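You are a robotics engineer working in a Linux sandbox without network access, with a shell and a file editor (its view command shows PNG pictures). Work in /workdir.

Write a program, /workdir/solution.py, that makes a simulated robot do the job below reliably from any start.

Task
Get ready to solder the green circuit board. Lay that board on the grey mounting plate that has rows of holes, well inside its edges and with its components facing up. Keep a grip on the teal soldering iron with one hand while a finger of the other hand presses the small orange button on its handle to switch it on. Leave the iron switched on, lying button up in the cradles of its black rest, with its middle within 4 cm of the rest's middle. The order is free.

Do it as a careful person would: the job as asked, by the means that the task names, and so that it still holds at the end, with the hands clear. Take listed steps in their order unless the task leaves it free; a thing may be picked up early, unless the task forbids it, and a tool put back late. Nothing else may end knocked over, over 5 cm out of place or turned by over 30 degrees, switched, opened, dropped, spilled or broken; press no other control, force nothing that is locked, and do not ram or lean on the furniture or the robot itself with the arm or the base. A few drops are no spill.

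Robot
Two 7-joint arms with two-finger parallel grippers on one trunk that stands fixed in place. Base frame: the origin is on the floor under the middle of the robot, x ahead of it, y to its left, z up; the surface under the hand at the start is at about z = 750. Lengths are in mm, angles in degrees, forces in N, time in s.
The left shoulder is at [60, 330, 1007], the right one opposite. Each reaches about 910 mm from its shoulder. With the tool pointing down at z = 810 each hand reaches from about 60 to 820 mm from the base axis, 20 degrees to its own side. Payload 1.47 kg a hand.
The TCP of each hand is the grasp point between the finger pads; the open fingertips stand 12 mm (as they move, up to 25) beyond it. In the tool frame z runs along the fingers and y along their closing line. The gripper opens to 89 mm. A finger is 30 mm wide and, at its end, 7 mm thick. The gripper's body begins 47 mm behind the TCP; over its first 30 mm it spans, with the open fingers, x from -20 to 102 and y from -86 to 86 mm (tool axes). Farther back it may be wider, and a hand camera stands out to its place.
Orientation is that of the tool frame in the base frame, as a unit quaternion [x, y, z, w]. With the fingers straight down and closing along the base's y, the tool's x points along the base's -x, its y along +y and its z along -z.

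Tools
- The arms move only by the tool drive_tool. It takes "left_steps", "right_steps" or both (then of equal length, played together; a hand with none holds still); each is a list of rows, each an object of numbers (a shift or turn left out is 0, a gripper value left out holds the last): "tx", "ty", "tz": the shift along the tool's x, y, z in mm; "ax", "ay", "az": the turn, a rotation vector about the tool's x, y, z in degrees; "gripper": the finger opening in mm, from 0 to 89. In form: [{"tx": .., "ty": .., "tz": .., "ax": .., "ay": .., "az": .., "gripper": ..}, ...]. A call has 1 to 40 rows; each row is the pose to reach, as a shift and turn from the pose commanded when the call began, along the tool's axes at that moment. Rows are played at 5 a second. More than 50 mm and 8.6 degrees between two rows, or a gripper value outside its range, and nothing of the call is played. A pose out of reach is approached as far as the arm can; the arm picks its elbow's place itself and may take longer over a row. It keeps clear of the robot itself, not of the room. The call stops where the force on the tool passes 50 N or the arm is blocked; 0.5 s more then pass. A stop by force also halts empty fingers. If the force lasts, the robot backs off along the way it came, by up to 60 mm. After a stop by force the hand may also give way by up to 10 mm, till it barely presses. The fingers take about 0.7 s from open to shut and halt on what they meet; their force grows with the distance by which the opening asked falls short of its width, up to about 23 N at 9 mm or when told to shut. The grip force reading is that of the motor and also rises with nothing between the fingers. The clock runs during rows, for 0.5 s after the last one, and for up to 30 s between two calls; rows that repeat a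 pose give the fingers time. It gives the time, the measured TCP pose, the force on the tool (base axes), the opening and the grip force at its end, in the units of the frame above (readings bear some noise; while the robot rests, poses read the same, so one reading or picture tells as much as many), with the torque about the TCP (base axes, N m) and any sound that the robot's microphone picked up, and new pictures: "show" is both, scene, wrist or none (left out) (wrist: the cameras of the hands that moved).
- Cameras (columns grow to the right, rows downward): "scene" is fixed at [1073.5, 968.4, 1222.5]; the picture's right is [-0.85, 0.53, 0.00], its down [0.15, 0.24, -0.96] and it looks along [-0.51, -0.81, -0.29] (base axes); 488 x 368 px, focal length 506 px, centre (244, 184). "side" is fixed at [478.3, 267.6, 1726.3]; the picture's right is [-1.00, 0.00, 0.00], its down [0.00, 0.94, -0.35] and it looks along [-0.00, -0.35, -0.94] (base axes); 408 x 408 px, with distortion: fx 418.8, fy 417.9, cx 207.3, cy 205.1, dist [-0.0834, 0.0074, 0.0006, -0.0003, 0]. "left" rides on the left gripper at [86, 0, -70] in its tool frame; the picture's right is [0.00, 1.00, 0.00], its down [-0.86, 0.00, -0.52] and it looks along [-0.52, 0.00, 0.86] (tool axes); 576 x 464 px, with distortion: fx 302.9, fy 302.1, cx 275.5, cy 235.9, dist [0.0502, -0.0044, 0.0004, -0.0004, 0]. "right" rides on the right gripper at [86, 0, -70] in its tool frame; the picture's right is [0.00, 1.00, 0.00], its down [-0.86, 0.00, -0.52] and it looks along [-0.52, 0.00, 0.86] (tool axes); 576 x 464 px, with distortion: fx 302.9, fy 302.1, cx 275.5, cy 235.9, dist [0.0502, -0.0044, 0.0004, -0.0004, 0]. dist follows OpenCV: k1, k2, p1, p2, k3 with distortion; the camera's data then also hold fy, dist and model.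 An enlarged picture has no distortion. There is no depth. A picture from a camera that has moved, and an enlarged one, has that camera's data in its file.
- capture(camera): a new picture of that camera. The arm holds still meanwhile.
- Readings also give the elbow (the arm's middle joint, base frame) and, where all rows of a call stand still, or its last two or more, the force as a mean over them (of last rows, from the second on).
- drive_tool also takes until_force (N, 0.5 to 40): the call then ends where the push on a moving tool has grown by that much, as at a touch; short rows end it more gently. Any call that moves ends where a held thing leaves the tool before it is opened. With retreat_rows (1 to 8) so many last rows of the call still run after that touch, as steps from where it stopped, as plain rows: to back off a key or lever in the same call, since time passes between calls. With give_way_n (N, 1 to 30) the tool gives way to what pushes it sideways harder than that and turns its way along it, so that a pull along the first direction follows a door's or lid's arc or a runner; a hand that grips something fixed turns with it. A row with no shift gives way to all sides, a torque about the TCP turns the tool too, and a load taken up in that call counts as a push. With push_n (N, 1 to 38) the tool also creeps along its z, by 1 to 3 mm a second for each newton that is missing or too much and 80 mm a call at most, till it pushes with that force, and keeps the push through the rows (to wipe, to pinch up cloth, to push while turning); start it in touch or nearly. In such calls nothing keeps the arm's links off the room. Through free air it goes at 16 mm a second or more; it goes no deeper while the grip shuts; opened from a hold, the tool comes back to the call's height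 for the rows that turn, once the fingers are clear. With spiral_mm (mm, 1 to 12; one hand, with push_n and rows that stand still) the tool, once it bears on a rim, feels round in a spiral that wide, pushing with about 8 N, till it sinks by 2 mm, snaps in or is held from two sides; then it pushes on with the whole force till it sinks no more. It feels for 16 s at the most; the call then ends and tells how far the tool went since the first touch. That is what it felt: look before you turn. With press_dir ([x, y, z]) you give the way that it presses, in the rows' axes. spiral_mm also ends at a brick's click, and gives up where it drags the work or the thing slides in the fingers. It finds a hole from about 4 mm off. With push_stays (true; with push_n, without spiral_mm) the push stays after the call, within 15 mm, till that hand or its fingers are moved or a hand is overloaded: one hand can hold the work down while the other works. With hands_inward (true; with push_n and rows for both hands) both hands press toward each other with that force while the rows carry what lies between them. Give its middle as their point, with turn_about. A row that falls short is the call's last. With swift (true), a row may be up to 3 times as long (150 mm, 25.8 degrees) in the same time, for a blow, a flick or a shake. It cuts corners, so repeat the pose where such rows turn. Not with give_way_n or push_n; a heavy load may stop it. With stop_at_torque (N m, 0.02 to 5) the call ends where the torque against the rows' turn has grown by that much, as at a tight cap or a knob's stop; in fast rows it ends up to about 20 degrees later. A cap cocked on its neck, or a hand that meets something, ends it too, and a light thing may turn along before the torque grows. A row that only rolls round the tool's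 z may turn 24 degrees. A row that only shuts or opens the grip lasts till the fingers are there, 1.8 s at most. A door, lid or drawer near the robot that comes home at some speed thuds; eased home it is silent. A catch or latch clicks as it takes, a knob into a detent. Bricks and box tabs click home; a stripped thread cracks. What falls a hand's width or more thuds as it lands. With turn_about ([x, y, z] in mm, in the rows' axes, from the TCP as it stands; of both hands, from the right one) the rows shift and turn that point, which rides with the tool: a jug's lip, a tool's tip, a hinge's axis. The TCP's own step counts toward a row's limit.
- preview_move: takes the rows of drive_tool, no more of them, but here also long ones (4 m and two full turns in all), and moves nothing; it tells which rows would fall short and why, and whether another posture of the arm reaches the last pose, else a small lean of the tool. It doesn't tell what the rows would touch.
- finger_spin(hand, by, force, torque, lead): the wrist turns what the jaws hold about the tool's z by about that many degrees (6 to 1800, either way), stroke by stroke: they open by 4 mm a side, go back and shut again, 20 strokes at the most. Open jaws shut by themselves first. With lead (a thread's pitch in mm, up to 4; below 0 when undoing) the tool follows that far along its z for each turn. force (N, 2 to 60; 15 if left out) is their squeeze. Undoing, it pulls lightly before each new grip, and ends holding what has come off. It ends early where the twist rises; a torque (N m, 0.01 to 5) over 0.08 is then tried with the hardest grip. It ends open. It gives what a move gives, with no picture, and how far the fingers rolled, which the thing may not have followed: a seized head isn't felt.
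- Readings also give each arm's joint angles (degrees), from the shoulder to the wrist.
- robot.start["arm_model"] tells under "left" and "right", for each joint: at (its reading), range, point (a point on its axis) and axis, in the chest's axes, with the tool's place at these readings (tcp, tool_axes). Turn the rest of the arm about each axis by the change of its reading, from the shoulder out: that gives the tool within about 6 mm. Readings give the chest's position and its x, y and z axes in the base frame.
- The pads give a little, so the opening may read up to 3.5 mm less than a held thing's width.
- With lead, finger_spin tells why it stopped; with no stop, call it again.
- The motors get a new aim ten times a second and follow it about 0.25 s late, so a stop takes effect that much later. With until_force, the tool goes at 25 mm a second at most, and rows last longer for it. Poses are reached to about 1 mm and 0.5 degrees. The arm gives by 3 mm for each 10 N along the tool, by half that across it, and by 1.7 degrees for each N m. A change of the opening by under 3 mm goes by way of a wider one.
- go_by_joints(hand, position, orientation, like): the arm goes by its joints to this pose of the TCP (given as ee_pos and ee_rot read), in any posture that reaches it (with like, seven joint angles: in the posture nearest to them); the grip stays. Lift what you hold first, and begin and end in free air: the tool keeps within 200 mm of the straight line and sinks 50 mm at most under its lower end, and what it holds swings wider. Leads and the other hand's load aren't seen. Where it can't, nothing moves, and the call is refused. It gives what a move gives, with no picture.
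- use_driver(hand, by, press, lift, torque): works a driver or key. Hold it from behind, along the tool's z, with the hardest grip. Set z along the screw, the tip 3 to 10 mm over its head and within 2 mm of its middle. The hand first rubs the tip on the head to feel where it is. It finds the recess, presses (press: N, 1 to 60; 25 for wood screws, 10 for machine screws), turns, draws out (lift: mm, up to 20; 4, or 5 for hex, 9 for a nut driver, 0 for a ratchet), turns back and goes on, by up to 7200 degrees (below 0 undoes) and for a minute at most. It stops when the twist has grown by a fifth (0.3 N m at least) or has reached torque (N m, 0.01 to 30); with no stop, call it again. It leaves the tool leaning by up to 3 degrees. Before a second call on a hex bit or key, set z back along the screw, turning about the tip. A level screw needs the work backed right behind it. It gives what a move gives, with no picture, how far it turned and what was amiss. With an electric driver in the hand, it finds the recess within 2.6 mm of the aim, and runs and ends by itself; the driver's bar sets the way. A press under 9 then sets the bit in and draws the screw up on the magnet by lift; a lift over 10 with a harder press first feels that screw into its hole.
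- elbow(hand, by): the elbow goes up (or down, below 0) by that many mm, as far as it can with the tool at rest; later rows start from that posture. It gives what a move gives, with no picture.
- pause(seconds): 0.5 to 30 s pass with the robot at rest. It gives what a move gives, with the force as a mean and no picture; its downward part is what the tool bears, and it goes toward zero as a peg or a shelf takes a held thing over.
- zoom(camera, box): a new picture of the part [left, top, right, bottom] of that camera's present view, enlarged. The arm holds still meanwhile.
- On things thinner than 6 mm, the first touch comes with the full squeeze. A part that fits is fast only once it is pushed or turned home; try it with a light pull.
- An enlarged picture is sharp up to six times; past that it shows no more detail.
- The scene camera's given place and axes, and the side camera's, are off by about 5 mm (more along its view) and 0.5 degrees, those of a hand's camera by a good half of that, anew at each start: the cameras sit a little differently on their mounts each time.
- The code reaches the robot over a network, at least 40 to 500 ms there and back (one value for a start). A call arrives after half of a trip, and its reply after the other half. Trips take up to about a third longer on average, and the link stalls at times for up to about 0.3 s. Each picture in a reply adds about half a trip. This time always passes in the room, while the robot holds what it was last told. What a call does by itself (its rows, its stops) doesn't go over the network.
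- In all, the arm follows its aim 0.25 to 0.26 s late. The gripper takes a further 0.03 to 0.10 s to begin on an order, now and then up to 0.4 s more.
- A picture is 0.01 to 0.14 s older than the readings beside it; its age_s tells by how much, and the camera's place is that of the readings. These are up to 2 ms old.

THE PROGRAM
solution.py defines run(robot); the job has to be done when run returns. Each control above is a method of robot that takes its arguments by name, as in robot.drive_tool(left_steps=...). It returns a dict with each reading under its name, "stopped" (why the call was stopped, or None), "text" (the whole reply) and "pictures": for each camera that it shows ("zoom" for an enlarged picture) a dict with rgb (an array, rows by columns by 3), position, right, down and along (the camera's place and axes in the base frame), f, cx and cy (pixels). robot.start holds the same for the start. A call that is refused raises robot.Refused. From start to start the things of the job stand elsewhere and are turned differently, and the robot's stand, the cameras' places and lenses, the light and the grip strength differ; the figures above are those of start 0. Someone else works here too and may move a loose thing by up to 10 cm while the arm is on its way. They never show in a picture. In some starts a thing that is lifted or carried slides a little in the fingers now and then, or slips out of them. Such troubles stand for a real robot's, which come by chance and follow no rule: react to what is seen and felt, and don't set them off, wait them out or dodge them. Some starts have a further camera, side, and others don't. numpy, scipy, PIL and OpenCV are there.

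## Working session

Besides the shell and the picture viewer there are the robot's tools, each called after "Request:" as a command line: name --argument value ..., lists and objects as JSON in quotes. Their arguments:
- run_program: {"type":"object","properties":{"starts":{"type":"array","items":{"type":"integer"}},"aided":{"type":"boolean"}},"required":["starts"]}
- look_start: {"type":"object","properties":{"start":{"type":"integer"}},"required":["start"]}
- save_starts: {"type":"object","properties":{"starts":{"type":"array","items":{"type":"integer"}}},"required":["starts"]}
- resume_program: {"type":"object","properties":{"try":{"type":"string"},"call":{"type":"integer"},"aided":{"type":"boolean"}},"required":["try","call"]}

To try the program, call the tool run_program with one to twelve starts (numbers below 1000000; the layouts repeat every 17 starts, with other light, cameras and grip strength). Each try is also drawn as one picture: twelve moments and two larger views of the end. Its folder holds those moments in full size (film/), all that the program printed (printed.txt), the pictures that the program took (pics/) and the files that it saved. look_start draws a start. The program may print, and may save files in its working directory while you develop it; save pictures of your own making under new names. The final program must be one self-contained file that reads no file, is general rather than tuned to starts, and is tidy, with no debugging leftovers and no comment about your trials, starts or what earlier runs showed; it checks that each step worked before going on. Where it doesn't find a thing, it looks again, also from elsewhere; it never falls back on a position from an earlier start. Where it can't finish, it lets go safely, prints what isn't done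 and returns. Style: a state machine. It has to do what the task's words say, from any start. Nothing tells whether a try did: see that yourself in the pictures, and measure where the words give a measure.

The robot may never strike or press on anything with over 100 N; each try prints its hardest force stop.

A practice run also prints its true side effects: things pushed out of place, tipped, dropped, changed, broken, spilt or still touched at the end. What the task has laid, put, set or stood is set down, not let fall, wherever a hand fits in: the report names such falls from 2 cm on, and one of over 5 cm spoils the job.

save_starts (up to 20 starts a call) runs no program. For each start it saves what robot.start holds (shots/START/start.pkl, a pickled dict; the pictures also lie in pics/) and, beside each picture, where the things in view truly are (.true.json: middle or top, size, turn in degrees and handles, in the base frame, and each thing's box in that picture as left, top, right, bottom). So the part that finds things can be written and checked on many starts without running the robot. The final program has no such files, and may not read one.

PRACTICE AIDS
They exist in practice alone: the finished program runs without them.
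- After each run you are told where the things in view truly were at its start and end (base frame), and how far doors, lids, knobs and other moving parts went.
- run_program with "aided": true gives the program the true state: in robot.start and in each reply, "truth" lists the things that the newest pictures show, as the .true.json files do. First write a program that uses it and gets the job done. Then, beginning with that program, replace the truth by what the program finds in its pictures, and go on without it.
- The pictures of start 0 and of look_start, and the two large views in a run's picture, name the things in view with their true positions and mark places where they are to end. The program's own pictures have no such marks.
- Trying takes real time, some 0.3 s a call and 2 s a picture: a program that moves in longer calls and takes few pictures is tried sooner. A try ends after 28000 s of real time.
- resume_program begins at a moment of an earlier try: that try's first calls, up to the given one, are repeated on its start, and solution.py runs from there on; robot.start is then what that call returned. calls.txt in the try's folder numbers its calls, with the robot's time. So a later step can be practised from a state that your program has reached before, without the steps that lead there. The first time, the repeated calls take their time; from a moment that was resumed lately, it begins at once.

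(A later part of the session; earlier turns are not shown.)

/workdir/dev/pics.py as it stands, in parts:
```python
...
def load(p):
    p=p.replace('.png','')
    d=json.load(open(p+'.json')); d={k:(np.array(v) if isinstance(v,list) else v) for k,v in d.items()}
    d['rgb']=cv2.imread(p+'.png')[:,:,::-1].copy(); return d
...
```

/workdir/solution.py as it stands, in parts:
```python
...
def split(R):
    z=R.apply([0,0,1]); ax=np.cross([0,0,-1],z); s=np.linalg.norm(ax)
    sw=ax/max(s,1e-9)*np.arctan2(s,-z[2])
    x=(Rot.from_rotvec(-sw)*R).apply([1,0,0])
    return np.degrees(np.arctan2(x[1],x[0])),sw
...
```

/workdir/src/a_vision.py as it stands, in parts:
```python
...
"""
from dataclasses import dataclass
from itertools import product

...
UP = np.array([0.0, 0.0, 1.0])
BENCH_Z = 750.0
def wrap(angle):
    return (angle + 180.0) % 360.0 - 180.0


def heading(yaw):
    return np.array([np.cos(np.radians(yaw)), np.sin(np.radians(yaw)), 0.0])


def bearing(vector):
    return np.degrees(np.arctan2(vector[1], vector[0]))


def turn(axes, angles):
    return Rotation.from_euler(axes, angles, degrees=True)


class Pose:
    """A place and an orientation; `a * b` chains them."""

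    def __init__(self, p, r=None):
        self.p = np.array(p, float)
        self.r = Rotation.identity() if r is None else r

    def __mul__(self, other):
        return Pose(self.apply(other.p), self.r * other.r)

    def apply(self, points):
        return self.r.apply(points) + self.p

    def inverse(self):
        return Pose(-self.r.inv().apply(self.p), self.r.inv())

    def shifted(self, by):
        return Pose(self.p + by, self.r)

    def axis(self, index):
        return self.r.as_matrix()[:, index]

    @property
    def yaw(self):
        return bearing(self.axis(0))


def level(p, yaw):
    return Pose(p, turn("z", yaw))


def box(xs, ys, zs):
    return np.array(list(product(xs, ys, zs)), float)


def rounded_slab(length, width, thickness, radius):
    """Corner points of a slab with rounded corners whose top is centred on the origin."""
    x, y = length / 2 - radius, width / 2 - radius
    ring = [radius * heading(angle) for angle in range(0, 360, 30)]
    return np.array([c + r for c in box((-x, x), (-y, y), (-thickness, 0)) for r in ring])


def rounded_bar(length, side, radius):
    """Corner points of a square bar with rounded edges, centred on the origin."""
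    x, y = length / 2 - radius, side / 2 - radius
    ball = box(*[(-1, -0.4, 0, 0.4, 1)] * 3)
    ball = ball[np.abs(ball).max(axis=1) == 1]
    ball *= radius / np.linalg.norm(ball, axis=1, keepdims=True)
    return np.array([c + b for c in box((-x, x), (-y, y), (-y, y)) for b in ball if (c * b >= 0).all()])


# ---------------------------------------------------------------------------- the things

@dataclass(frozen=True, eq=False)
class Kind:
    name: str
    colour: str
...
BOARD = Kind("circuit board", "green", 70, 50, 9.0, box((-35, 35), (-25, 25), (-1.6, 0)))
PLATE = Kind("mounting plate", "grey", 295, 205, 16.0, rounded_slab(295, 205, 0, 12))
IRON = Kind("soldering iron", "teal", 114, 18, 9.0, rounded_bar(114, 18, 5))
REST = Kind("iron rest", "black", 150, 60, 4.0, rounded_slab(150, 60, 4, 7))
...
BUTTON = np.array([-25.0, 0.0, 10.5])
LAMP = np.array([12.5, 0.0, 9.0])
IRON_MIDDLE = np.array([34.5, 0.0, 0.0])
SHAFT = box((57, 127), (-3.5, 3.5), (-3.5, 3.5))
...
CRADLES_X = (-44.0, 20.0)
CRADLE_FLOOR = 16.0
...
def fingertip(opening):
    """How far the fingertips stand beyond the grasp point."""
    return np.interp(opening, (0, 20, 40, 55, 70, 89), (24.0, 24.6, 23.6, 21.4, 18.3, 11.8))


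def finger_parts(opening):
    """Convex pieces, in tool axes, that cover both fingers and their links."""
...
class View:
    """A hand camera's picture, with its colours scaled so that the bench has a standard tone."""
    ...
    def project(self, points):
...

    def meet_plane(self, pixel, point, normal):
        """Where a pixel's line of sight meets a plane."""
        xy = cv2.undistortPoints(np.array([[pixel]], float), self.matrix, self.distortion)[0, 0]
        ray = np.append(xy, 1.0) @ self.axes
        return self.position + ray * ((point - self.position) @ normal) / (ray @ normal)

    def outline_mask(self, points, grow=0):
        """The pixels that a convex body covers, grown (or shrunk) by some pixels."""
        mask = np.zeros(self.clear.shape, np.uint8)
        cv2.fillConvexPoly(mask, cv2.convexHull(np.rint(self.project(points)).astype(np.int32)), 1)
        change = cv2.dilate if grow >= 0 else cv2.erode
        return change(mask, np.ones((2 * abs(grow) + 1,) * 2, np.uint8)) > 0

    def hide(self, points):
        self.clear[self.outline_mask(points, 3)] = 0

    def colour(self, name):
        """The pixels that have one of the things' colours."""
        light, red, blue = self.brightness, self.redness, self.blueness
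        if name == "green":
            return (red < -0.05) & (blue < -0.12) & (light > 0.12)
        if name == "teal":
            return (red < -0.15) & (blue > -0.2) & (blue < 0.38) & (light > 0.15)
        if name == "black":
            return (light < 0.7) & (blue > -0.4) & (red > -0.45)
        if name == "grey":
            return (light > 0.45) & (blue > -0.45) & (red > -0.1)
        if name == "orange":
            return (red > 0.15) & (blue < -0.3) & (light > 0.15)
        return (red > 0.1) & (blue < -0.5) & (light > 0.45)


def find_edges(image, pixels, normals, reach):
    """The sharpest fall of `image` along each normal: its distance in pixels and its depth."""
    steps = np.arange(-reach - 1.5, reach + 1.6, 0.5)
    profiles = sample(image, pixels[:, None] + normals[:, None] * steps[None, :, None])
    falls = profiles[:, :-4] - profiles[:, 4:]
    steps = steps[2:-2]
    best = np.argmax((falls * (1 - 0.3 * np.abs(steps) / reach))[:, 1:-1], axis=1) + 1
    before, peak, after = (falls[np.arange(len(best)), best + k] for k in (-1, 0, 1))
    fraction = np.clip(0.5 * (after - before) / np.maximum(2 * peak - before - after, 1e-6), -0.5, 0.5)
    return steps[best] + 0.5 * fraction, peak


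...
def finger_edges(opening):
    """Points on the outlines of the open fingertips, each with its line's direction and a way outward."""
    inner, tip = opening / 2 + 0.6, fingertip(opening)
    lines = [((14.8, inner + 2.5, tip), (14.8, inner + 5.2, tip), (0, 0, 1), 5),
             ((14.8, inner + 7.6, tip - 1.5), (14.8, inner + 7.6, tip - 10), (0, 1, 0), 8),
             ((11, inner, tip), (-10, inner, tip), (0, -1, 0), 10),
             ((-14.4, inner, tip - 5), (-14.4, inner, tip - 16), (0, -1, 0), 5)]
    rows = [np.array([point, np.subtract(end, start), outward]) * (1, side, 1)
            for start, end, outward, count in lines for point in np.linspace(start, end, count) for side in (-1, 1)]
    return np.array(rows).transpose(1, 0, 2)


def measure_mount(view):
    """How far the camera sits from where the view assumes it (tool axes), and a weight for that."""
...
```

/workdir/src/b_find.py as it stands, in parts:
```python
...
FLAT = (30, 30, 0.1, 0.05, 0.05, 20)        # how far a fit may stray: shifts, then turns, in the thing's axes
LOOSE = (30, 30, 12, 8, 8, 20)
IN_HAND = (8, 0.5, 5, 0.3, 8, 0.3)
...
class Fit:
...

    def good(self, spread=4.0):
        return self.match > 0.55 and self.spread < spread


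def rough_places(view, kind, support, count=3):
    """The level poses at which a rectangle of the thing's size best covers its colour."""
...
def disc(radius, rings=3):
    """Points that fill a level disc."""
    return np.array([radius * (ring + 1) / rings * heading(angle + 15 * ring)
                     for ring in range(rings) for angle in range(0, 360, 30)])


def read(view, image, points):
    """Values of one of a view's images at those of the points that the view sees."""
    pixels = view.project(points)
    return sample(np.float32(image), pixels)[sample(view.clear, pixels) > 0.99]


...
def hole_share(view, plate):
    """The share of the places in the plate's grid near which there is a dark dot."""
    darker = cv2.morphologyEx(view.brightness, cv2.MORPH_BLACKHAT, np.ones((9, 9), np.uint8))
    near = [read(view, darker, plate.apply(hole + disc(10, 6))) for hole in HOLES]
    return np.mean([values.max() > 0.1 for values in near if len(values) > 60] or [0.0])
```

```bash
cd /workdir; python3 - <<'E'
s=open('src/a_vision.py').read()
s=s.replace("(24.0, 24.6, 23.6, 21.4, 18.3, 11.8)","(24.6, 25.2, 24.2, 22.0, 18.8, 12.5)")
s=s.replace("inner, tip = opening / 2 + 0.6, fingertip(opening)","inner, tip = opening / 2 + 0.6, fingertip(opening) - 0.7")
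s=s.replace("from dataclasses import dataclass\n","from collections import Counter\nfrom dataclasses import dataclass\nfrom enum import Enum, auto\n")
s=s.replace('''def level(p, yaw):
    return Pose(p, turn("z", yaw))
''','''def level(p, yaw):
    return Pose(p, turn("z", yaw))


HALF_TURN = level((0, 0, 0), 180)


def gap(a, b):
    """The distance and the angle between two poses."""
    return np.linalg.norm(a.p - b.p), np.degrees((a.r.inv() * b.r).magnitude())


def near(a, b, distance, angle):
    return all(np.less(gap(a, b), (distance, angle)))


def hanging(yaw, lean=0.0, roll=0.0):
    """A tool that points down with its camera toward `yaw`; `lean` swings the fingers to that side."""
    return turn("z", yaw) * turn("XYX", (180, lean, roll))


def yaw_and_tilt(rotation):
    """A tool's orientation as a yaw, and a rotation vector (tool axes) that tilts it from hanging."""
    down = rotation.inv().apply(-UP)
    axis = np.cross(down, UP)
    sine = np.linalg.norm(axis)
    tilt = axis / max(sine, 1e-9) * np.arctan2(sine, down[2])
    return bearing((rotation * Rotation.from_rotvec(-tilt)).apply((1, 0, 0))), tilt
''')
s=s.replace('''    def hide(self, points):
        self.clear[self.outline_mask(points, 3)] = 0
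''','''    def hide(self, points):
        """Disregard the pixels that a convex body covers."""
        if ((points - self.position) @ self.axes[2]).min() > 5:
            mask = np.zeros(self.clear.shape, np.uint8)
            cv2.fillConvexPoly(mask, cv2.convexHull(np.rint(self.project(points)).astype(np.int32)), 1)
            self.clear[cv2.dilate(mask, np.ones((5, 5), np.uint8)) > 0] = 0
''')
i=s.index('    def meet_plane'); j=s.index('    def hide')
s=s[:i]+s[j:]
i=s.index('        if name == "grey"'); j=s.index('def find_edges')
s=s[:i]+'''        return (light > 0.45) & (blue > -0.45) & (red > -0.1)


'''+s[j:]
open('src/a_vision.py','w').write(s)

s=open('src/b_find.py').read()
s=s.replace('''    def good(self, spread=4.0):
        return self.match > 0.55 and self.spread < spread
''','''    @property
    def good(self):
        return self.match > 0.72 and self.spread < 4.0
''')
s+='''

def lamp_state(view, iron):
    """True if the iron's power lamp is lit, False if it is dark, None if the view can't tell."""
    red = view.rgb[..., 0]
    lamp = read(view, red, iron.apply(LAMP + disc(3.2, 5)))
    around = read(view, red, iron.apply(LAMP + box((-4, -2, 0, 2, 4), (-3.8, 3.8), (0,))))
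    if len(lamp) < 45 or len(around) < 4:
        return None
    dark, bright = np.percentile(lamp, (8, 92))
    handle = np.median(around)
    if bright > handle + 45 and dark > 0.6 * handle:
        return True
    return False if bright < handle + 20 else None


def identify(view, kind, pose):
    """The pose turned the right way round, or None if the thing's own marks aren't there."""
    if kind is PLATE:
        return pose if hole_share(view, pose) > 0.5 else None
    if kind is BOARD:
        green = read(view, view.colour("green"), pose.apply(box(range(-30, 31, 4), range(-20, 21, 4), (0,))))
        return pose if len(green) and green.mean() > 0.25 else None
    contrast, least = (button_contrast, 0.3) if kind is IRON else (cradle_contrast, 0.12)
    best = max((pose, pose * HALF_TURN), key=lambda option: contrast(view, option))
    return best if contrast(view, best) > least else None
'''
open('src/b_find.py','w').write(s)
E
cat > src/c_hands.py <<'E'


# ---------------------------------------------------------------------------- the hands

OPEN = 89.0
CAMERA = np.array([86.0, 0.0, -70.0])       # in tool axes
CLEAR_SIGHT = np.array([-0.29, 0.0, 0.96])  # the middle of the view that the fingers leave free
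WRIST = np.array([0.0, 0.0, -247.0])
SAFE_Z = 860.0                              # an empty hand at this height is above all loose things


class Trouble(Exception):
    """A step didn't go as it should."""


class Link:
    """The robot, with its newest readings."""

    def __init__(self, robot):
        self.robot, self.readings = robot, dict(robot.start)

    def call(self, control, **arguments):
        try:
            reply = getattr(self.robot, control)(**arguments)
        except self.robot.Refused as refusal:
            raise Trouble(f"{control} was refused: {refusal}") from refusal
        self.readings.update(reply)
        return reply


class Hand:
    """One arm with its gripper and camera."""

    def __init__(self, link, name):
        self.link, self.name = link, name
        self.side = 1 if name == "left" else -1
        start = link.readings
        self.shoulder = np.add(start["chest position"], start["arm_model"][name]["point"][0])
        self.aim = self.pose
        self.load = None            # the kind of thing held
        self.load_pose = None       # its pose in tool axes
        self.mount_errors = [(np.zeros(3), 1e-3)]

    @property
    def pose(self):
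        readings = self.link.readings
        return Pose(readings[f"{self.name}_ee_pos"], Rotation.from_quat(readings[f"{self.name}_ee_rot"]))

    @property
    def opening(self):
        return self.link.readings[f"{self.name}_grip_width"]

    @property
    def holds_load(self):
        return self.load is not None and -5 < self.opening - self.load.width < 4

    # ---- seeing

    def view(self, picture):
        """A picture of this hand's camera, corrected for how the camera sits on its mount."""
        if self.opening > OPEN - 2:
            self.mount_errors.append(measure_mount(View(picture, self.pose, self.opening, np.zeros(3))))
        errors, weights = zip(*self.mount_errors)
        return View(picture, self.pose, self.opening, np.average(errors, axis=0, weights=np.square(weights)))

    def look(self):
        return self.view(self.link.call("capture", camera=self.name)["pictures"][self.name])

    def viewpoint(self, point, distance, swing=0.0):
        """A pose from which the camera has a free view of a point."""
        away = (point - self.shoulder)[:2]
        rotation = hanging(bearing(away) + swing, np.clip((np.linalg.norm(away) - 400) / 12, 0, 22))
        return Pose(point - rotation.apply(CAMERA + distance * CLEAR_SIGHT), rotation)

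    # ---- planning

    def winding(self, pose):
        """About how far the wrist is turned from the middle of its range at a pose."""
        return wrap(yaw_and_tilt(pose.r)[0] - bearing(pose.apply(WRIST) - self.shoulder))

    def stretch(self, pose):
        return np.linalg.norm((pose.apply(WRIST) - self.shoulder)[:2])

    def route(self, goal):
        """The pose at each share of the way to a goal, and the way's length and angle."""
        start = self.aim
        (yaw, tilt), (goal_yaw, goal_tilt) = yaw_and_tilt(start.r), yaw_and_tilt(goal.r)
        twist = wrap(goal_yaw - yaw)
        if abs(twist) > 20:
            joint = self.side * self.link.readings[f"{self.name}_joint angles"][6]
            wound = joint + wrap(self.winding(start) - joint)
            twist += 360 * round((self.winding(goal) - wound - twist) / 360)

        def pose_at(share):
            rotation = hanging(yaw + share * twist) * Rotation.from_rotvec(tilt + share * (goal_tilt - tilt))
            return Pose(start.p + share * (goal.p - start.p), rotation)

        return pose_at, np.linalg.norm(goal.p - start.p), abs(twist) + np.degrees(np.linalg.norm(goal_tilt - tilt))

    def rows(self, poses, opening=None):
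        rows = []
        for pose in poses:
            step = self.aim.inverse() * pose
            values = np.r_[step.p, step.r.as_rotvec(degrees=True)]
            rows.append(dict(zip(("tx", "ty", "tz", "ax", "ay", "az"), values.tolist())))
            if opening is not None:
                rows[-1]["gripper"] = float(opening)
        return {f"{self.name}_steps": rows}

    def can_reach(self, goal, *then):
        pose_at = self.route(goal)[0]
        poses = [pose_at(share) for share in np.linspace(0, 1, 9)[1:]] + list(then)
        return "every row is in reach" in self.link.call("preview_move", **self.rows(poses))["text"]

    # ---- moving

    def drive(self, poses, opening=None, **options):
        """Play poses as rows; tells why the robot stopped early, if it did."""
        stopped = self.link.call("drive_tool", **self.rows(poses, opening), **options)["stopped"]
        goal, reached = poses[-1], self.pose
        if stopped or not near(goal, reached, 3, 1.5):
            self.aim = reached
        else:
            miss = goal.inverse() * reached
            self.aim = goal * Pose(0.2 * miss.p, Rotation.from_rotvec(0.2 * miss.r.as_rotvec()))
        if self.load and not self.holds_load:
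            name, self.load = self.load.name, None
            raise Trouble(f"the {name} is no longer in the {self.name} hand")
        return stopped

    def move(self, goal, opening=None):
        """Go to a pose through free air, starting and ending gently."""
        pace, spin = (28, 7) if self.load else (45, 8.2)
        for _ in range(6):
            pose_at, length, angle = self.route(goal)
            needed = np.pi / 2 * max(length / pace, angle / spin, 1)
            part = min(1.0, 38 / needed, 170 / max(angle, 1))
            shares = part * (1 - np.cos(np.linspace(0, np.pi, int(np.ceil(part * needed)) + 1)[1:])) / 2
            stopped = self.drive([pose_at(share) for share in shares] + [pose_at(part)], opening)
            if stopped:
                raise Trouble(f"the {self.name} hand was stopped: {stopped}")
            if near(goal, self.pose, 3, 1.5):
                return
        raise Trouble(f"the {self.name} hand can't get to {np.round(goal.p)}")

    def feel(self, goal, force, pace):
        """Go slowly toward a pose until the tool meets something; tells whether it did."""
        pose_at, length, angle = self.route(goal)
        count = int(np.clip(np.ceil(max(length / pace, angle / 2)), 1, 39))
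        poses = [pose_at(share) for share in np.linspace(0, 1, count + 1)[1:]]
        return bool(self.drive(poses + [goal], until_force=force))

    def set_fingers(self, opening):
        self.drive([self.aim] * 3, opening)

    def grip(self, kind, pose):
        self.set_fingers(0)
        self.load, self.load_pose = kind, self.pose.inverse() * pose
        if not self.holds_load:
            self.load = None
            raise Trouble(f"the {self.name} hand shut to {self.opening:.0f} mm, which isn't the {kind.name}")

    def release(self):
        self.load = None
        self.set_fingers(min(self.opening + 16, OPEN))

    def rise(self):
        """Take the empty hand straight up to where it can travel."""
        if self.aim.p[2] < SAFE_Z - 25:
            self.move(self.aim.shifted((SAFE_Z - self.aim.p[2]) * UP))

    def park(self):
        home = Pose(self.shoulder + (350, 70 * self.side, -40), hanging(0))
        if not near(home, self.pose, 10, 5):
            self.rise()
            self.move(home, OPEN)
E
cat > src/d_job.py <<'E'


# ---------------------------------------------------------------------------- the job

CARRY = 41.0            # a carried thing's height above the bench: just over the rest's posts
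ATTEMPTS = 8            # grasps allowed for each thing
SEARCH_POINTS = [(480, 150), (480, -130), (480, 420), (480, -380), (680, 100), (640, -180), (650, 400)]

# The iron is gripped ahead of its lamps with the wrist leaning to the tip, which leaves the button free.
IRON_GRIP_X = 21.5
IRON_LEAN = -10.0
PRESS_ROLL = -48.0
PRESS_EDGE = np.array([0.0, -6.0, 24.0])    # the lowest edge of the rolled, shut fingers (tool axes)


class State(Enum):
    SURVEY = auto()
    PICK_BOARD = auto()
    LAY_BOARD = auto()
    CHECK_BOARD = auto()
    PICK_IRON = auto()
    SHIFT_IRON = auto()
    SWITCH_ON = auto()
    LAY_IRON = auto()
    CHECK_IRON = auto()
    RECOVER = auto()
    FINISH = auto()


def board_grip(lean, flipped):
    """The tool's pose in the board's axes: across its width, with the fingertips just off the ground."""
    rotation = hanging(180 * flipped, lean)
    contact = np.array([-lean / 4, 0, fingertip(BOARD.width)])
    height = 1.5 - BOARD.height + (15 + contact[0]) * np.sin(np.radians(lean))
    return Pose(height * UP - rotation.apply(contact), rotation)


def iron_grip(lean, flipped):
    """The tool's pose in the iron's axes: across the handle, with the fingertips just off the ground."""
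    rotation = hanging(180 * flipped, lean)
    height = 1.5 - IRON.height + 15 * np.sin(np.radians(abs(lean)))
    return Pose((IRON_GRIP_X, 0, height) - rotation.apply(fingertip(IRON.width) * UP), rotation)


class Job:
    def __init__(self, robot):
        self.link = Link(robot)
        self.left, self.right = Hand(self.link, "left"), Hand(self.link, "right")
        self.places = {}            # where each thing was last seen or left
        self.attempts = Counter()
        self.to_do = [BOARD, IRON]
        self.undone = {BOARD: "the circuit board doesn't lie on the mounting plate",
                       IRON: "the soldering iron doesn't lie switched on in its rest"}
        self.pressed = False

    def run(self):
        state = State.SURVEY
        while state is not None:
            try:
                state = getattr(self, state.name.lower())()
            except Trouble as trouble:
                print(f"{state.name}: {trouble}")
                state = State.RECOVER

    def other(self, hand):
        return self.right if hand is self.left else self.left

    # ---- knowing where things are

    def look(self, hand):
        view = hand.look()
        other = self.other(hand)
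        for part in finger_parts(other.opening):
            view.hide(other.pose.apply(part))
        return view

    def support(self, kind, point):
        """The height of what a thing at this point lies on."""
        if kind is IRON and REST in self.places:
            x, y, _ = self.places[REST].inverse().apply(point)
            if abs(x - np.mean(CRADLES_X)) < 45 and abs(y) < 12:
                return self.places[REST].p[2] + CRADLE_FLOOR
        if kind is not PLATE and PLATE in self.places:
            x, y, _ = self.places[PLATE].inverse().apply(point)
            if abs(x) < PLATE.length / 2 and abs(y) < PLATE.width / 2:
                return self.places[PLATE].p[2]
        return BENCH_Z

    def guesses(self, view, kind):
        """Poses at which a thing may lie: its last place, then wherever its colour shows."""
        if kind in self.places:
            last = self.places[kind]
            yield level((*last.p[:2], self.support(kind, last.p) + kind.height), last.yaw)
        supports = {BENCH_Z} | {round(self.support(kind, pose.p - 12 * pose.axis(0))) for pose in self.places.values()}
        for support in sorted(supports):
            for pose in rough_places(view, kind, support):
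                if abs(self.support(kind, pose.p) - support) < 3:
                    yield pose

    def spot(self, view, kind):
        """Find a thing in a view and note its place; tells whether it was found."""
        for guess in self.guesses(view, kind):
            fit = fit_outline([view], kind, guess, FLAT)
            if fit.match < 0.85 and kind in (BOARD, IRON):
                tilted = fit_outline([view], kind, fit.pose, LOOSE)
                fit = tilted if tilted.match > max(0.85, fit.match + 0.15) else fit
            pose = identify(view, kind, fit.pose) if fit.good else None
            if pose is not None:
                if kind in (BOARD, PLATE) and abs(wrap(pose.yaw - self.places.get(kind, pose).yaw)) > 90:
                    pose = pose * HALF_TURN
                self.places[kind] = pose
                return True
        return False

    def viewpoints(self, kind):
        """Hands and poses from which to look for a thing: around its last place, then all over the bench."""
        hands = [hand for hand in (self.left, self.right) if hand.load is None]
        wanted = []
        if kind in self.places:
            close = 320 if kind is PLATE else 200
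            wanted += [(self.places[kind].p, close + extra, swing) for extra, swing in ((0, 0), (80, 50), (80, -50))]
        wanted += [(np.array([x, y, BENCH_Z]), 320, swing) for swing in (0, 60) for x, y in SEARCH_POINTS]
        for point, distance, swing in wanted:
            hand = min(hands, key=lambda h: np.linalg.norm(point - h.shoulder))
            yield hand, hand.viewpoint(point, distance, swing)

    def views(self, kind):
        """Fresh views from one viewpoint after another."""
        for hand, pose in self.viewpoints(kind):
            if self.other(hand).load is None:
                self.other(hand).park()
            hand.rise()
            if hand.can_reach(pose):
                hand.move(pose, OPEN)
                yield self.look(hand)

    def locate(self, kind):
        """Go and look for a thing; gives the view that shows it."""
        for view in self.views(kind):
            if self.spot(view, kind):
                return view
        raise Trouble(f"the {kind.name} isn't to be seen")

    def free_spot(self):
        """A point of bare bench in front of the plate that both hands reach."""
        plate = self.places[PLATE]
        x = plate.apply(PLATE.corners)[:, 0].min() - 160
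        others = np.vstack([self.places[kind].apply(kind.corners) for kind in (REST, BOARD) if kind in self.places])
        spots = [np.array([x, y, BENCH_Z]) for y in (-70, -30, 10, 50, 90, 130, -130, -190)]
        return max(spots, key=lambda spot: min(np.linalg.norm(others - spot, axis=1).min(), 125))

    # ---- handling

    def count_attempt(self, kind):
        self.attempts[kind] += 1
        if self.attempts[kind] > ATTEMPTS:
            raise Trouble(f"too many attempts with the {kind.name}")

    def choose_grip(self, kind, options):
        """The first pair of a hand and a grip with which the thing can be reached, or None."""
        for hand, grip in options:
            tool = self.places[kind] * grip
            if abs(hand.winding(tool)) < 158 and hand.stretch(tool) < 700:
                self.other(hand).park()
                hand.rise()
                if hand.can_reach(tool.shifted(75 * UP), tool):
                    return hand, grip
        return None

    def pick(self, hand, kind, grip):
        """Come down on a thing, watching that it stays where it is, then grip and lift it."""
        for height, opening in ((75, OPEN), (28, kind.width + 22)):
            expected = self.places[kind]
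            hand.move((expected * grip).shifted(height * UP), opening)
            if not self.spot(self.look(hand), kind):
                raise Trouble(f"the {kind.name} isn't under the hand")
            if not near(expected, self.places[kind], 8 if height < 50 else 25, 10):
                raise Trouble(f"the {kind.name} isn't where it was")
        goal = self.places[kind] * grip
        if hand.feel(goal, 3, 3) and hand.pose.p[2] > goal.p[2] + 2:
            raise Trouble(f"the fingers met something above the {kind.name}")
        hand.grip(kind, self.places[kind])
        lift = max(BENCH_Z + CARRY + kind.height - self.places[kind].p[2], 15)
        hand.move(hand.aim.shifted(lift * UP))

    def carry(self, hand, pose):
        """Bring the held thing over the pose that it is to have."""
        above = Pose((*pose.p[:2], BENCH_Z + CARRY + hand.load.height), pose.r)
        kind = hand.load
        try:
            hand.move(above * hand.load_pose.inverse())
        finally:
            self.places[kind] = hand.pose * hand.load_pose

    def lower(self, hand, pose):
        """Lower the held thing until it rests; tells how far above the given pose it stopped."""
        goal = pose * hand.load_pose.inverse()
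        touched = hand.feel(goal.shifted(-5 * UP), 2, 1.2)
        return hand.pose.p[2] - goal.p[2] if touched else -np.inf

    def let_go(self, hand):
        self.places[hand.load] = hand.pose * hand.load_pose
        hand.release()
        hand.rise()

    def set_aside(self, hand):
        """Lay the held thing on bare bench, the iron with its tip to where the right hand can take it."""
        kind, spot = hand.load, self.free_spot()
        poses = [level(spot + kind.height * UP, yaw) for yaw in (-90, 90, 0)]
        pose = min(poses, key=lambda p: max(abs(hand.winding(p * hand.load_pose.inverse())), 110))
        self.carry(hand, pose)
        self.lower(hand, pose)
        self.let_go(hand)

    def watch_iron(self, *views):
        """Measure how the iron sits in the right hand; gives that hand's view."""
        hand = self.right
        own = self.look(hand)
        fit = fit_outline([own, *views], IRON, hand.pose * hand.load_pose, IN_HAND)
        hand.load_pose = hand.pose.inverse() * fit.pose
        return own

    # ---- the states

    def survey(self):
        for hand in (self.left, self.right):
            view = hand.view(self.link.readings["pictures"][hand.name])
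            for kind in (PLATE, REST, BOARD, IRON):
                if kind not in self.places:
                    self.spot(view, kind)
        for kind in (PLATE, BOARD):
            if kind not in self.places:
                self.locate(kind)
        return State.PICK_BOARD

    def pick_board(self):
        self.count_attempt(BOARD)
        board = self.places[BOARD]
        options = []
        for hand in sorted((self.left, self.right), key=lambda h: np.linalg.norm(board.p + self.places[PLATE].p - 2 * h.shoulder)):
            distance = np.linalg.norm((self.places[PLATE].p - hand.shoulder)[:2])
            lean = np.degrees(np.arcsin(np.clip((distance - 680) / -WRIST[2], 0, 0.5)))
            grips = [board_grip(lean, flipped) for flipped in (False, True)]
            options += [(hand, grip) for grip in sorted(grips, key=lambda g: abs(hand.winding(board * g)))]
        choice = self.choose_grip(BOARD, options)
        if choice is None:
            raise Trouble("the circuit board is out of reach")
        self.pick(choice[0], BOARD, choice[1])
        return State.LAY_BOARD

    def lay_board(self):
        hand = self.left if self.left.load else self.right
        plate = self.places[PLATE]
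        yaw = bearing(plate.p - hand.shoulder) + (0 if hand.load_pose.axis(0)[0] > 0 else 180)
        pose = level(plate.p + BOARD.height * UP, yaw)
        self.carry(hand, pose)
        if not -4 < self.lower(hand, pose) < 15:
            raise Trouble("the circuit board didn't meet the plate at the plate's height")
        self.let_go(hand)
        return State.CHECK_BOARD

    def check_board(self):
        view = self.locate(PLATE)
        if not self.spot(view, BOARD):
            self.locate(BOARD)
        corners = (self.places[PLATE].inverse() * self.places[BOARD]).apply(BOARD.corners)
        margin = ((PLATE.length / 2, PLATE.width / 2) - np.abs(corners[:, :2])).min()
        if margin < 30 or np.abs(corners[:, 2] - BOARD.height).max() > 6:
            return State.PICK_BOARD
        del self.undone[BOARD]
        self.to_do.remove(BOARD)
        return self.next_task()

    def next_task(self):
        if not self.to_do:
            return State.FINISH
        if self.to_do[0] is BOARD:
            return State.CHECK_BOARD
        return State.CHECK_IRON if self.attempts[IRON] or IRON not in self.places or REST not in self.places else State.PICK_IRON

    def pick_iron(self):
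        self.count_attempt(IRON)
        choice = self.choose_grip(IRON, [(self.right, iron_grip(IRON_LEAN, False))])
        if choice is None:
            return State.SHIFT_IRON
        self.pick(self.right, IRON, choice[1])
        return State.SWITCH_ON

    def shift_iron(self):
        iron = self.places[IRON]
        options = [(hand, iron_grip(0, flipped)) for hand in (self.left, self.right) for flipped in (False, True)]
        options.sort(key=lambda o: o[0].stretch(iron * o[1]) + abs(o[0].winding(iron * o[1])))
        choice = self.choose_grip(IRON, options)
        if choice is None:
            raise Trouble("the soldering iron is out of reach")
        self.pick(choice[0], IRON, choice[1])
        self.set_aside(choice[0])
        return State.PICK_IRON

    def switch_on(self):
        holder, presser = self.right, self.left
        own = self.watch_iron()
        if self.pressed and lamp_state(own, holder.pose * holder.load_pose):
            return State.LAY_IRON
        self.carry(holder, level(self.free_spot(), -90))
        self.watch_iron()

        def over_button(height, back=0.0):
            iron = holder.pose * holder.load_pose
            rotation = hanging(iron.yaw + 90, 0, PRESS_ROLL)
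            return Pose(iron.apply(BUTTON) + height * UP - back * heading(iron.yaw) - rotation.apply(PRESS_EDGE), rotation)

        presser.move(over_button(50, 70), 0)
        for force in (3, 3, 4.5, 4.5, 6):
            presser.move(over_button(16, 22))
            side = self.look(presser)
            own = self.watch_iron(side)
            iron = holder.pose * holder.load_pose
            if self.pressed and (lamp_state(own, iron) or lamp_state(side, iron)):
                presser.move(over_button(60, 100))
                presser.park()
                return State.LAY_IRON
            presser.move(over_button(6))
            presser.feel(over_button(-7), force, 0.6)
            presser.move(over_button(7, 2))
            self.pressed = True
        raise Trouble("the soldering iron's lamp stays dark")

    def seat(self, offset=0.0):
        """The held iron's pose in the cradles, with the fingers between the two."""
        rest = self.places[REST]
        x = np.mean(CRADLES_X) + 7 - IRON_GRIP_X
        return rest * Pose((x, offset, CRADLE_FLOOR + IRON.height))

    def lay_iron(self):
        hand = self.right
        for offset in (0, 0, 1.5, -1.5, 3, -3):
            for _ in range(4):
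                pose = self.seat(offset)
                self.carry(hand, pose)
                view = self.watch_iron()
                iron = hand.pose * hand.load_pose
                view.hide(iron.apply(IRON.corners))
                view.hide(iron.apply(SHAFT))
                fit = fit_outline([view], REST, self.places[REST], FLAT)
                if fit.good:
                    self.places[REST] = fit.pose
                else:
                    self.carry(hand, level(self.free_spot() - (0, 60, 0), -45))
                    self.locate(REST)
                    self.left.park()
                    continue
                pose = self.seat(offset)
                if np.linalg.norm((iron.p - pose.p)[:2]) < 3 and gap(iron, pose)[1] < 2:
                    break
            hand.move(pose.shifted(18 * UP) * hand.load_pose.inverse())
            if -5 < self.lower(hand, pose) < 5:
                self.let_go(hand)
                return State.CHECK_IRON
            hand.move(hand.aim.shifted((pose.p[2] + 21 - (hand.pose * hand.load_pose).p[2]) * UP))
        raise Trouble("the soldering iron doesn't go down into the cradles")

    def check_iron(self):
        view = self.locate(IRON)
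        iron = self.places[IRON]
        lit = lamp_state(view, iron)
        view.hide(iron.apply(IRON.corners))
        view.hide(iron.apply(SHAFT))
        fit = fit_outline([view], REST, self.places[REST], FLAT) if REST in self.places else None
        if fit and fit.good:
            self.places[REST] = fit.pose
        else:
            self.locate(REST)
        seated = self.places[REST].inverse() * iron
        if not (lit and self.pressed and near(seated, Pose((np.mean(CRADLES_X) - 14, 0, CRADLE_FLOOR + IRON.height)), 12, 8)):
            return State.PICK_IRON
        del self.undone[IRON]
        self.to_do.remove(IRON)
        return self.next_task()

    def recover(self):
        self.attempts["recover"] += 1
        if self.attempts["recover"] > 12:
            self.to_do.clear()
            return None
        if self.right.load and not near(self.left.pose, self.right.pose, 0, 0) and np.linalg.norm(self.left.pose.p - self.right.pose.p) < 150:
            self.left.move(self.left.aim.shifted(40 * UP - 70 * self.left.aim.axis(2)))
            self.left.park()
        for hand in (self.left, self.right):
            if hand.load:
                self.set_aside(hand)
            else:
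                if hand.aim.p[2] < 800 and hand.opening < 70:
                    hand.release()
                hand.rise()
        if self.to_do and self.attempts[self.to_do[0]] > ATTEMPTS:
            self.to_do.pop(0)
        return self.next_task()

    def finish(self):
        for hand in (self.left, self.right):
            hand.park()
        for what in self.undone.values():
            print("Not done:", what)
        return None


def run(robot):
    Job(robot).run()
E
cat > dev/wrap.py <<'E'


# ============ development wrapper
import pickle as _pk, json as _js
np.set_printoptions(suppress=True, precision=1, linewidth=200)
_N = [0]; _TR = {}; _SAVE = []; _LOG = open('log.txt', 'w'); _LINK = [None]
def _log(*a):
    print(*a, file=_LOG); _LOG.flush()
_print = print
def print(*a, **k):
    _print(*a, **k)
    if 'file' not in k: _print('!!', *a, file=_LOG)
def _truth(T):
    T = {(t['name'], 'top' in t): t for t in T}; o = {}
    if ('circuit board', False) in T: t = T['circuit board', False]; o[BOARD] = (level(np.add(t['centre'], (0, 0, -1)), t['yaw']), t.get('tilt'))
    if ('mounting plate', True) in T: t = T['mounting plate', True]; o[PLATE] = (level(t['top'], t['yaw']), 0)
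    if ('soldering iron', False) in T: t = T['soldering iron', False]; o[IRON] = (level(t['centre'], t['yaw'] + 90) * Pose(-IRON_MIDDLE), t.get('tilt'))
    if ('iron rest', False) in T: t = T['iron rest', False]; o[REST] = (level(np.add(t['centre'], (0, 0, -13)), t['yaw'] + 90), t.get('tilt'))
    return o
_call = Link.call
def _c(self, control, **a):
    _LINK[0] = self
    r = _call(self, control, **a); _N[0] += 1
    if control == 'drive_tool':
        h = 'left' if 'left_steps' in a else 'right'
        heard = [l for l in r['text'].split('\n') if 'heard' in l]
        _log(f"  #{_N[0]} t={r['time']:.0f} {h} n={len(a[h+'_steps'])} {r[h+'_ee_pos']} j7={r[h+'_joint angles'][6]} w={r[h+'_grip_width']} F={r[h+'_wrist_force']}", a.get('until_force', ''), (r['stopped'] or '')[:90], *heard)
    elif control == 'preview_move':
        if 'every row is in reach' not in r['text']: _log(f'  #{_N[0]} preview', r['text'][:300].replace('\n', ' | '))
    elif control == 'capture':
        _TR.clear(); _TR.update(_truth(r.get('truth', [])))
        h = a['camera']; p = dict(r['pictures'][h]); p.pop('rgb')
        _SAVE.append(dict(n=_N[0], hand=h, pic=p, truth=r.get('truth'), readings={k: v for k, v in r.items() if k not in ('pictures', 'truth', 'text')}))
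        _log(f'  #{_N[0]} capture {h}')
    return r
Link.call = _c
_hv = Hand.view
def _v(self, picture):
    v = _hv(self, picture)
    e = self.pose.r.inv().apply(v.position - picture['position'])
    if self.opening > 87: _log('     mount', self.mount_errors[-1][0], round(self.mount_errors[-1][1], 2), '->', e)
    if _SAVE: _SAVE[-1]['mount'] = e; _SAVE[-1]['load_pose'] = None if self.load is None else (self.load.name, self.load_pose.p, self.load_pose.r.as_quat())
    return v
Hand.view = _v
_fo = fit_outline
def fit_outline(views, kind, start, freedom, *a, **k):
    f = _fo(views, kind, start, freedom, *a, **k)
    e = ''
    if kind in _TR:
        t = _TR[kind][0]; e = f'err {t.r.inv().apply(f.pose.p - t.p)} {wrap(2 * (f.pose.yaw - t.yaw)) / 2:.1f} truetilt {_TR[kind][1]}'
    _log(f"     fit {kind.name.split()[-1]} {len(views)}v {'flat' if freedom is FLAT else 'loose' if freedom is LOOSE else 'hand'} m={f.match:.2f} s={f.seen:.2f} sp={f.spread:.1f} {f.pose.p} {f.pose.r.as_euler('ZYX', degrees=True)}", e)
    return f
fit_outline_ = fit_outline
def _wrapf(name):
    f = globals()[name]
    def g(*a, **k):
        r = f(*a, **k); _log('     ', name, r if not isinstance(r, float) and not isinstance(r, np.floating) else round(float(r), 2)); return r
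    globals()[name] = g
for _n in ('lamp_state', 'button_contrast', 'cradle_contrast'): _wrapf(_n)
for _s in State:
    def _mk(name, f):
        def g(self):
            _log('==', name); return f(self)
        return g
    setattr(Job, _s.name.lower(), _mk(_s.name, getattr(Job, _s.name.lower())))
_run = run
def run(robot):
    _TR.update(_truth(robot.start.get('truth', [])))
    try: _run(robot)
    finally: _pk.dump(_SAVE, open('views.pkl', 'wb')); _LOG.flush()
E
cat > dev/build.py <<'E'
import glob,sys
s=''.join(open(f).read() for f in sorted(glob.glob('/workdir/src/*.py')))
if len(sys.argv)>1:
    s+=open('/workdir/dev/wrap.py').read()
    for f in sys.argv[2:]: s+=open(f).read()
open('/workdir/solution.py','w').write(s)
compile(s,'s','exec')
E
python3 dev/build.py dev
```

```text
(no output)
```

Request:
run_program --starts '[0]' --aided true

```text
start 0: the program ran to its end; ended at 97 s after 53 calls; force stops 0; side effects: none; picture: runs/010_start0/film.png
truly, at the start (base frame, mm): circuit board middle [438.0, 175.0, 760.0], turned -90.0 degrees; mounting plate top [726.0, 53.0, 766.0], turned -90.0 degrees; soldering iron middle [418.0, -267.0, 759.0], turned 158.0 degrees; soldering iron button middle [440.0, -212.0, 769.0], slid to -0.0 (shut 0.0, open 2.0); iron rest top [608.0, -210.0, 770.0], turned -90.0 degrees; iron rest middle [620.0, -210.0, 767.0], turned -90.0 degrees; nut middle [475.0, -465.0, 754.0], turned -90.0 degrees; washer middle [520.0, -470.0, 751.0], turned -90.0 degrees; bolt middle [400.0, -470.0, 759.0], turned -10.0 degrees; upper door latch middle [829.0, -315.0, 934.0], turned to 0.0 degrees (shut 0.0, open 90.0); nut middle [485.0, -495.0, 754.0], turned -70.0 degrees; washer middle [540.0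, -500.0, 751.0], turned -90.0 degrees; bolt middle [390.0, -505.0, 759.0], turned 7.0 degrees; mounting plate middle [726.0, 53.0, 758.0], turned -90.0 degrees; supply lead middle [670.0, -482.0, 753.0]; supply lead middle [711.0, -467.0, 753.0]
truly, at the end (base frame, mm): circuit board middle [724.0, 50.0, 776.0], turned -23.0 degrees; mounting plate top [726.0, 53.0, 766.0], turned -90.0 degrees; soldering iron middle [629.0, -211.0, 779.0], turned -90.0 degrees; soldering iron button middle [570.0, -211.0, 789.0], slid to -0.0 (shut 0.0, open 2.0); iron rest top [608.0, -210.0, 770.0], turned -90.0 degrees; bolt middle [400.0, -470.0, 759.0], turned -10.0 degrees; nut middle [475.0, -465.0, 754.0], turned -90.0 degrees; bolt middle [390.0, -505.0, 759.0], turned 7.0 degrees; run switch middle [467.0, -561.0, 794.0], turned to -22.0 degrees (shut -22.0, open 22.0); nut middle [485.0, -495.0, 754.0], turned -70.0 degrees; washer middle [520.0, -470.0, 751.0], turned -90.0 degrees; washer middle [540.0, -500.0, 751.0], turned -90.0 degrees; motor test jig middle [485.0, -610.0, 780.0], turned -90.0 degrees; test disc middle [485.0, -650.0, 822.0], turned to -0.0 degrees (shut 0.0, open 360.0); supply lead middle [670.0, -482.0, 753.0]; iron rest middle [620.0, -210.0, 767.0], turned -90.0 degrees
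truly, parts that move: soldering iron button slides from 0 (shut) to 2 (open) mm: -0 at the start, -0 to 1.1 on the way, -0 at the end; upper door latch turns from 0 (shut) to 90 (open) degrees: 0 at the start, 0 to 0 on the way, 0 at the end; test disc turns from 0 (shut) to 360 (open) degrees: -0 at the start, -0 to -0 on the way, -0 at the end; right alt key slides from 0 (shut) to 4 (open) mm: -0 at the start, -0 to -0 on the way, -0 at the end; system key slides from 0 (shut) to 4 (open) mm: -0 at the start, -0 to -0 on the way, -0 at the end; space key slides from 0 (shut) to 4 (open) mm: -0 at the start, -0 to -0 on the way, -0 at the end; menu key slides from 0 (shut) to 4 (open) mm: -0 at the start, -0 to -0 on the way, -0 at the end; comma key slides from 0 (shut) to 4 (open) mm: -0 at the start, -0 to -0 on the way, -0 at the end
```

```bash
cd /workdir; ls runs/010_start0; cat runs/010_start0/log.txt | cut -c1-190
```

```text
calls.txt
film
film.png
log.txt
pics
printed.txt
solution.py
views.pkl
== SURVEY
     mount [-1.4  1.4  1.5] 0.38 -> [-1.4  1.4  1.5]
     fit plate 1v flat m=0.97 s=0.82 sp=0.9 [722.4  50.6 766. ] [90.1  0.  -0. ] err [ 2.4 -3.6  0. ] 0.1 truetilt 0
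     fit rest 1v flat m=1.00 s=0.89 sp=0.7 [ 618.5 -211.3  754. ] [0. 0. 0.] err [-1.5 -1.3 -0. ] 0.0 truetilt 0
      cradle_contrast 0.22
      cradle_contrast 0.04
      cradle_contrast 0.22
     fit board 1v flat m=1.00 s=1.00 sp=0.4 [437.  174.4 759. ] [89.6  0.   0. ] err [ 0.6 -1.  -0. ] -0.4 truetilt 0
     mount [ 3.2  1.  -0. ] 0.26 -> [ 3.2  1.  -0. ]
     fit iron 1v flat m=1.00 s=1.00 sp=0.4 [ 428.7 -236.6  759. ] [68.4 -0.  -0. ] err [ 2.3 -1.5  0. ] 0.4 truetilt 0
      button_contrast 0.0
      button_contrast 0.94
      button_contrast 0.94
== PICK_BOARD
  #1 t=9 right n=34 [415.5, -392.3, 968.6] j7=-6.9 w=88.8 F=[0.2, 0.2, 0.2]  
  #2 t=10 right n=3 [408.5, -400.6, 967.5] j7=1.6 w=88.8 F=[-0.5, 0.0, -0.6]  
  #4 t=15 left n=20 [436.2, 175.8, 851.0] j7=-82.2 w=88.7 F=[-0.5, 0.4, 0.8]  
  #5 capture left
     mount [-0.8  1.4  1.6] 0.4 -> [-1.1  1.4  1.6]
     fit board 1v flat m=1.00 s=1.00 sp=0.3 [438.1 174.5 759. ] [89.5  0.   0. ] err [ 0.5  0.1 -0. ] -0.5 truetilt 0
  #6 t=16 left n=3 [437.1, 176.0, 803.6] j7=-85.5 w=72.2 F=[-0.1, -0.2, -0.1]  
  #7 capture left
     fit board 1v flat m=1.00 s=1.00 sp=0.2 [438.  174.7 759. ] [89.5  0.  -0. ] err [ 0.3  0.  -0. ] -0.5 truetilt 0
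  #8 t=19 left n=11 [437.9, 177.3, 776.2] j7=-88.0 w=72.2 F=[-0.2, 0.3, 0.3] 3 
  #9 t=21 left n=3 [437.9, 177.2, 776.3] j7=-87.9 w=50.2 F=[0.0, -0.2, 0.2]  
  #10 t=22 left n=4 [436.9, 177.2, 819.1] j7=-84.4 w=50.2 F=[1.0, -0.9, -0.1]  
== LAY_BOARD
  #11 t=27 left n=19 [719.2, 50.9, 818.5] j7=-5.4 w=50.2 F=[0.3, -0.3, 0.2]  
  #12 t=32 left n=27 [721.9, 51.0, 792.6] j7=-5.5 w=50.2 F=[0.4, -0.4, -0.2] 2 stopped in row 24 (left hand): the force on the tool changed by as much as was asked; the 
  #13 t=34 left n=3 [721.9, 51.0, 792.6] j7=-5.5 w=65.9 F=[-0.1, 0.4, 1.2]  
  #14 t=35 left n=4 [723.3, 49.7, 861.6] j7=-4.6 w=65.9 F=[0.8, 0.1, -0.5]  
== CHECK_BOARD
  #16 t=37 left n=7 [645.3, 82.7, 988.3] j7=-2.9 w=89.1 F=[0.1, 0.8, -0.3]  
  #17 capture left
     mount [-0.5  2.3  1.4] 0.4 -> [-0.9  1.7  1.5]
     fit plate 1v flat m=0.80 s=0.93 sp=0.5 [726.5  52.1 766. ] [89.9  0.   0. ] err [ 0.9  0.5 -0. ] -0.1 truetilt 0
     fit board 1v flat m=0.88 s=1.00 sp=0.4 [724.8  50.4 775. ] [157.2  -0.   -0. ] err [ 0.6  0.7 -0. ] 0.2 truetilt 0
== PICK_IRON
  #18 t=41 left n=15 [408.6, 398.3, 968.3] j7=0.3 w=89.1 F=[0.2, 0.2, 0.0]  
  #20 t=47 right n=25 [418.9, -260.5, 854.0] j7=109.9 w=88.8 F=[-0.3, 0.8, -0.4]  
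  #21 capture right
     mount [ 2.9  1.5 -0.1] 0.13 -> [ 3.1  1.1 -0. ]
     fit iron 1v flat m=0.98 s=1.00 sp=0.4 [ 430.9 -237.2  759. ] [-111.7   -0.    -0. ] err [ 2.   0.8 -0. ] 0.3 truetilt 0
      button_contrast 1.25
      button_contrast -0.0
      button_contrast 1.25
  #22 t=48 right n=3 [421.1, -262.2, 805.7] j7=104.0 w=40.6 F=[-0.2, -0.3, -0.1]  
  #23 capture right
     fit iron 1v flat m=0.97 s=1.00 sp=0.3 [ 430.5 -236.8  759. ] [-111.8   -0.    -0. ] err [ 1.9  0.3 -0. ] 0.2 truetilt 0
      button_contrast 1.25
      button_contrast 0.01
      button_contrast 1.25
  #24 t=52 right n=11 [420.9, -261.6, 779.4] j7=98.9 w=40.6 F=[1.3, 0.4, 0.5] 3 
  #25 t=53 right n=3 [420.8, -261.7, 779.5] j7=98.8 w=17.9 F=[-1.4, -0.3, -0.5]  
  #26 t=54 right n=4 [420.7, -260.2, 819.8] j7=106.7 w=17.9 F=[0.7, 0.9, 0.2]  
== SWITCH_ON
  #27 capture right
     fit iron 1v hand m=0.95 s=0.46 sp=1.6 [ 431.3 -234.1  798.1] [-111.8   -0.1   -0. ] err [ 1.3 -0.2 -0.9] 0.2 truetilt 0
  #28 t=58 right n=11 [462.4, -97.9, 821.4] j7=104.4 w=17.9 F=[-0.6, 0.0, -1.6]  
  #29 capture right
     fit iron 1v hand m=0.96 s=0.47 sp=1.6 [462.7 -69.7 799.7] [-90.1   0.3  -0.1] err [ 0.2  0.7 -1.3] -0.1 truetilt 0
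  #30 t=61 left n=15 [462.7, 39.6, 880.7] j7=-35.1 w=0.0 F=[-0.2, 0.2, -0.1]  
  #31 t=63 left n=4 [461.9, -10.8, 847.1] j7=-38.4 w=0.0 F=[0.9, -0.6, -0.4]  
  #32 capture left
  #33 capture right
     fit iron 2v hand m=0.90 s=0.47 sp=0.6 [462.5 -68.6 800.1] [-90.2   0.2  -0.1] err [-0.9  0.5 -0.9] -0.2 truetilt 0
  #34 t=64 left n=3 [461.9, -30.8, 836.3] j7=-39.0 w=0.0 F=[-0.4, -0.1, -0.1]  
  #35 t=69 left n=23 [461.1, -29.8, 829.3] j7=-40.2 w=0.0 F=[-0.1, 0.1, 1.1] 3 stopped in row 18 (left hand): the force on the tool changed by as much as was asked; the  heard: click
  #36 t=70 left n=3 [463.3, -27.8, 836.8] j7=-40.1 w=0.0 F=[-0.6, 0.9, -0.5]  
  #37 t=71 left n=3 [462.6, -7.0, 845.9] j7=-39.9 w=0.0 F=[-0.2, -1.0, -0.1]  
  #38 capture left
  #39 capture right
     fit iron 2v hand m=0.97 s=0.47 sp=0.5 [461.9 -68.9 798.3] [-90.1   0.5  -0.1] err [-0.6 -0.1 -1.7] -0.1 truetilt 0
      lamp_state True
  #40 t=73 left n=5 [461.4, 69.9, 890.1] j7=-35.6 w=0.0 F=[-0.1, 0.2, -0.6]  
  #41 t=76 left n=13 [411.8, 401.1, 966.3] j7=-1.1 w=88.4 F=[0.4, -0.5, -0.4]  
== LAY_IRON
  #42 t=81 right n=22 [620.0, -212.2, 821.8] j7=11.9 w=17.9 F=[-0.4, -0.3, -0.5]  
  #43 capture right
     fit iron 1v hand m=0.93 s=0.49 sp=2.4 [ 591.2 -212.2  799.5] [ 0.1  0.3 -0.1] err [-0.3 -0.2 -1.5] 0.1 truetilt 1
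     fit rest 1v flat m=1.00 s=0.70 sp=0.3 [ 621.3 -210.   754. ] [-0.  0.  0.] err [ 1.3 -0.  -0. ] -0.0 truetilt 0
  #44 t=83 right n=3 [622.6, -209.7, 821.2] j7=12.1 w=17.9 F=[-0.3, -0.1, 0.4]  
  #45 capture right
     fit iron 1v hand m=0.93 s=0.49 sp=2.3 [ 593.6 -209.6  798.6] [ 0.1  0.5 -0.1] err [-0.9  0.4 -2.4] 0.1 truetilt 1
     fit rest 1v flat m=1.00 s=0.69 sp=0.3 [ 621.5 -209.8  754. ] [-0.1  0.   0. ] err [ 1.5  0.2 -0. ] -0.1 truetilt 0
  #46 t=84 right n=3 [623.4, -210.2, 820.1] j7=12.0 w=17.9 F=[-0.6, 0.8, -0.4]  
  #47 t=88 right n=21 [622.4, -210.8, 800.4] j7=11.9 w=17.9 F=[0.4, 0.2, -0.6] 2 stopped in row 18 (right hand): the force on the tool changed by as much as was asked; the
  #48 t=90 right n=3 [623.0, -210.1, 800.0] j7=12.0 w=34.3 F=[0.1, 0.3, 0.6]  
  #49 t=91 right n=4 [622.6, -211.3, 861.9] j7=11.9 w=34.3 F=[-0.6, -0.8, 0.2]  
== CHECK_IRON
  #51 t=94 right n=8 [542.7, -221.7, 890.4] j7=0.9 w=88.7 F=[0.3, 0.8, -1.0]  
  #52 capture right
     mount [2.2 0.8 0.1] 0.4 -> [2.5 0.9 0. ]
     fit iron 1v flat m=1.00 s=1.00 sp=0.4 [ 596.2 -209.9  779. ] [0. 0. 0.] err [ 1.7  1.1 -0. ] 0.0 truetilt 0
      button_contrast 1.01
      button_contrast -0.02
      button_contrast 1.01
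      lamp_state True
     fit rest 1v flat m=1.00 s=0.76 sp=0.5 [ 621.3 -209.1  754. ] [0.1 0.  0. ] err [ 1.3  0.9 -0. ] 0.1 truetilt 0
== FINISH
  #53 t=96 right n=10 [410.4, -398.7, 967.5] j7=-8.5 w=88.7 F=[0.4, 0.4, 0.2]  
```

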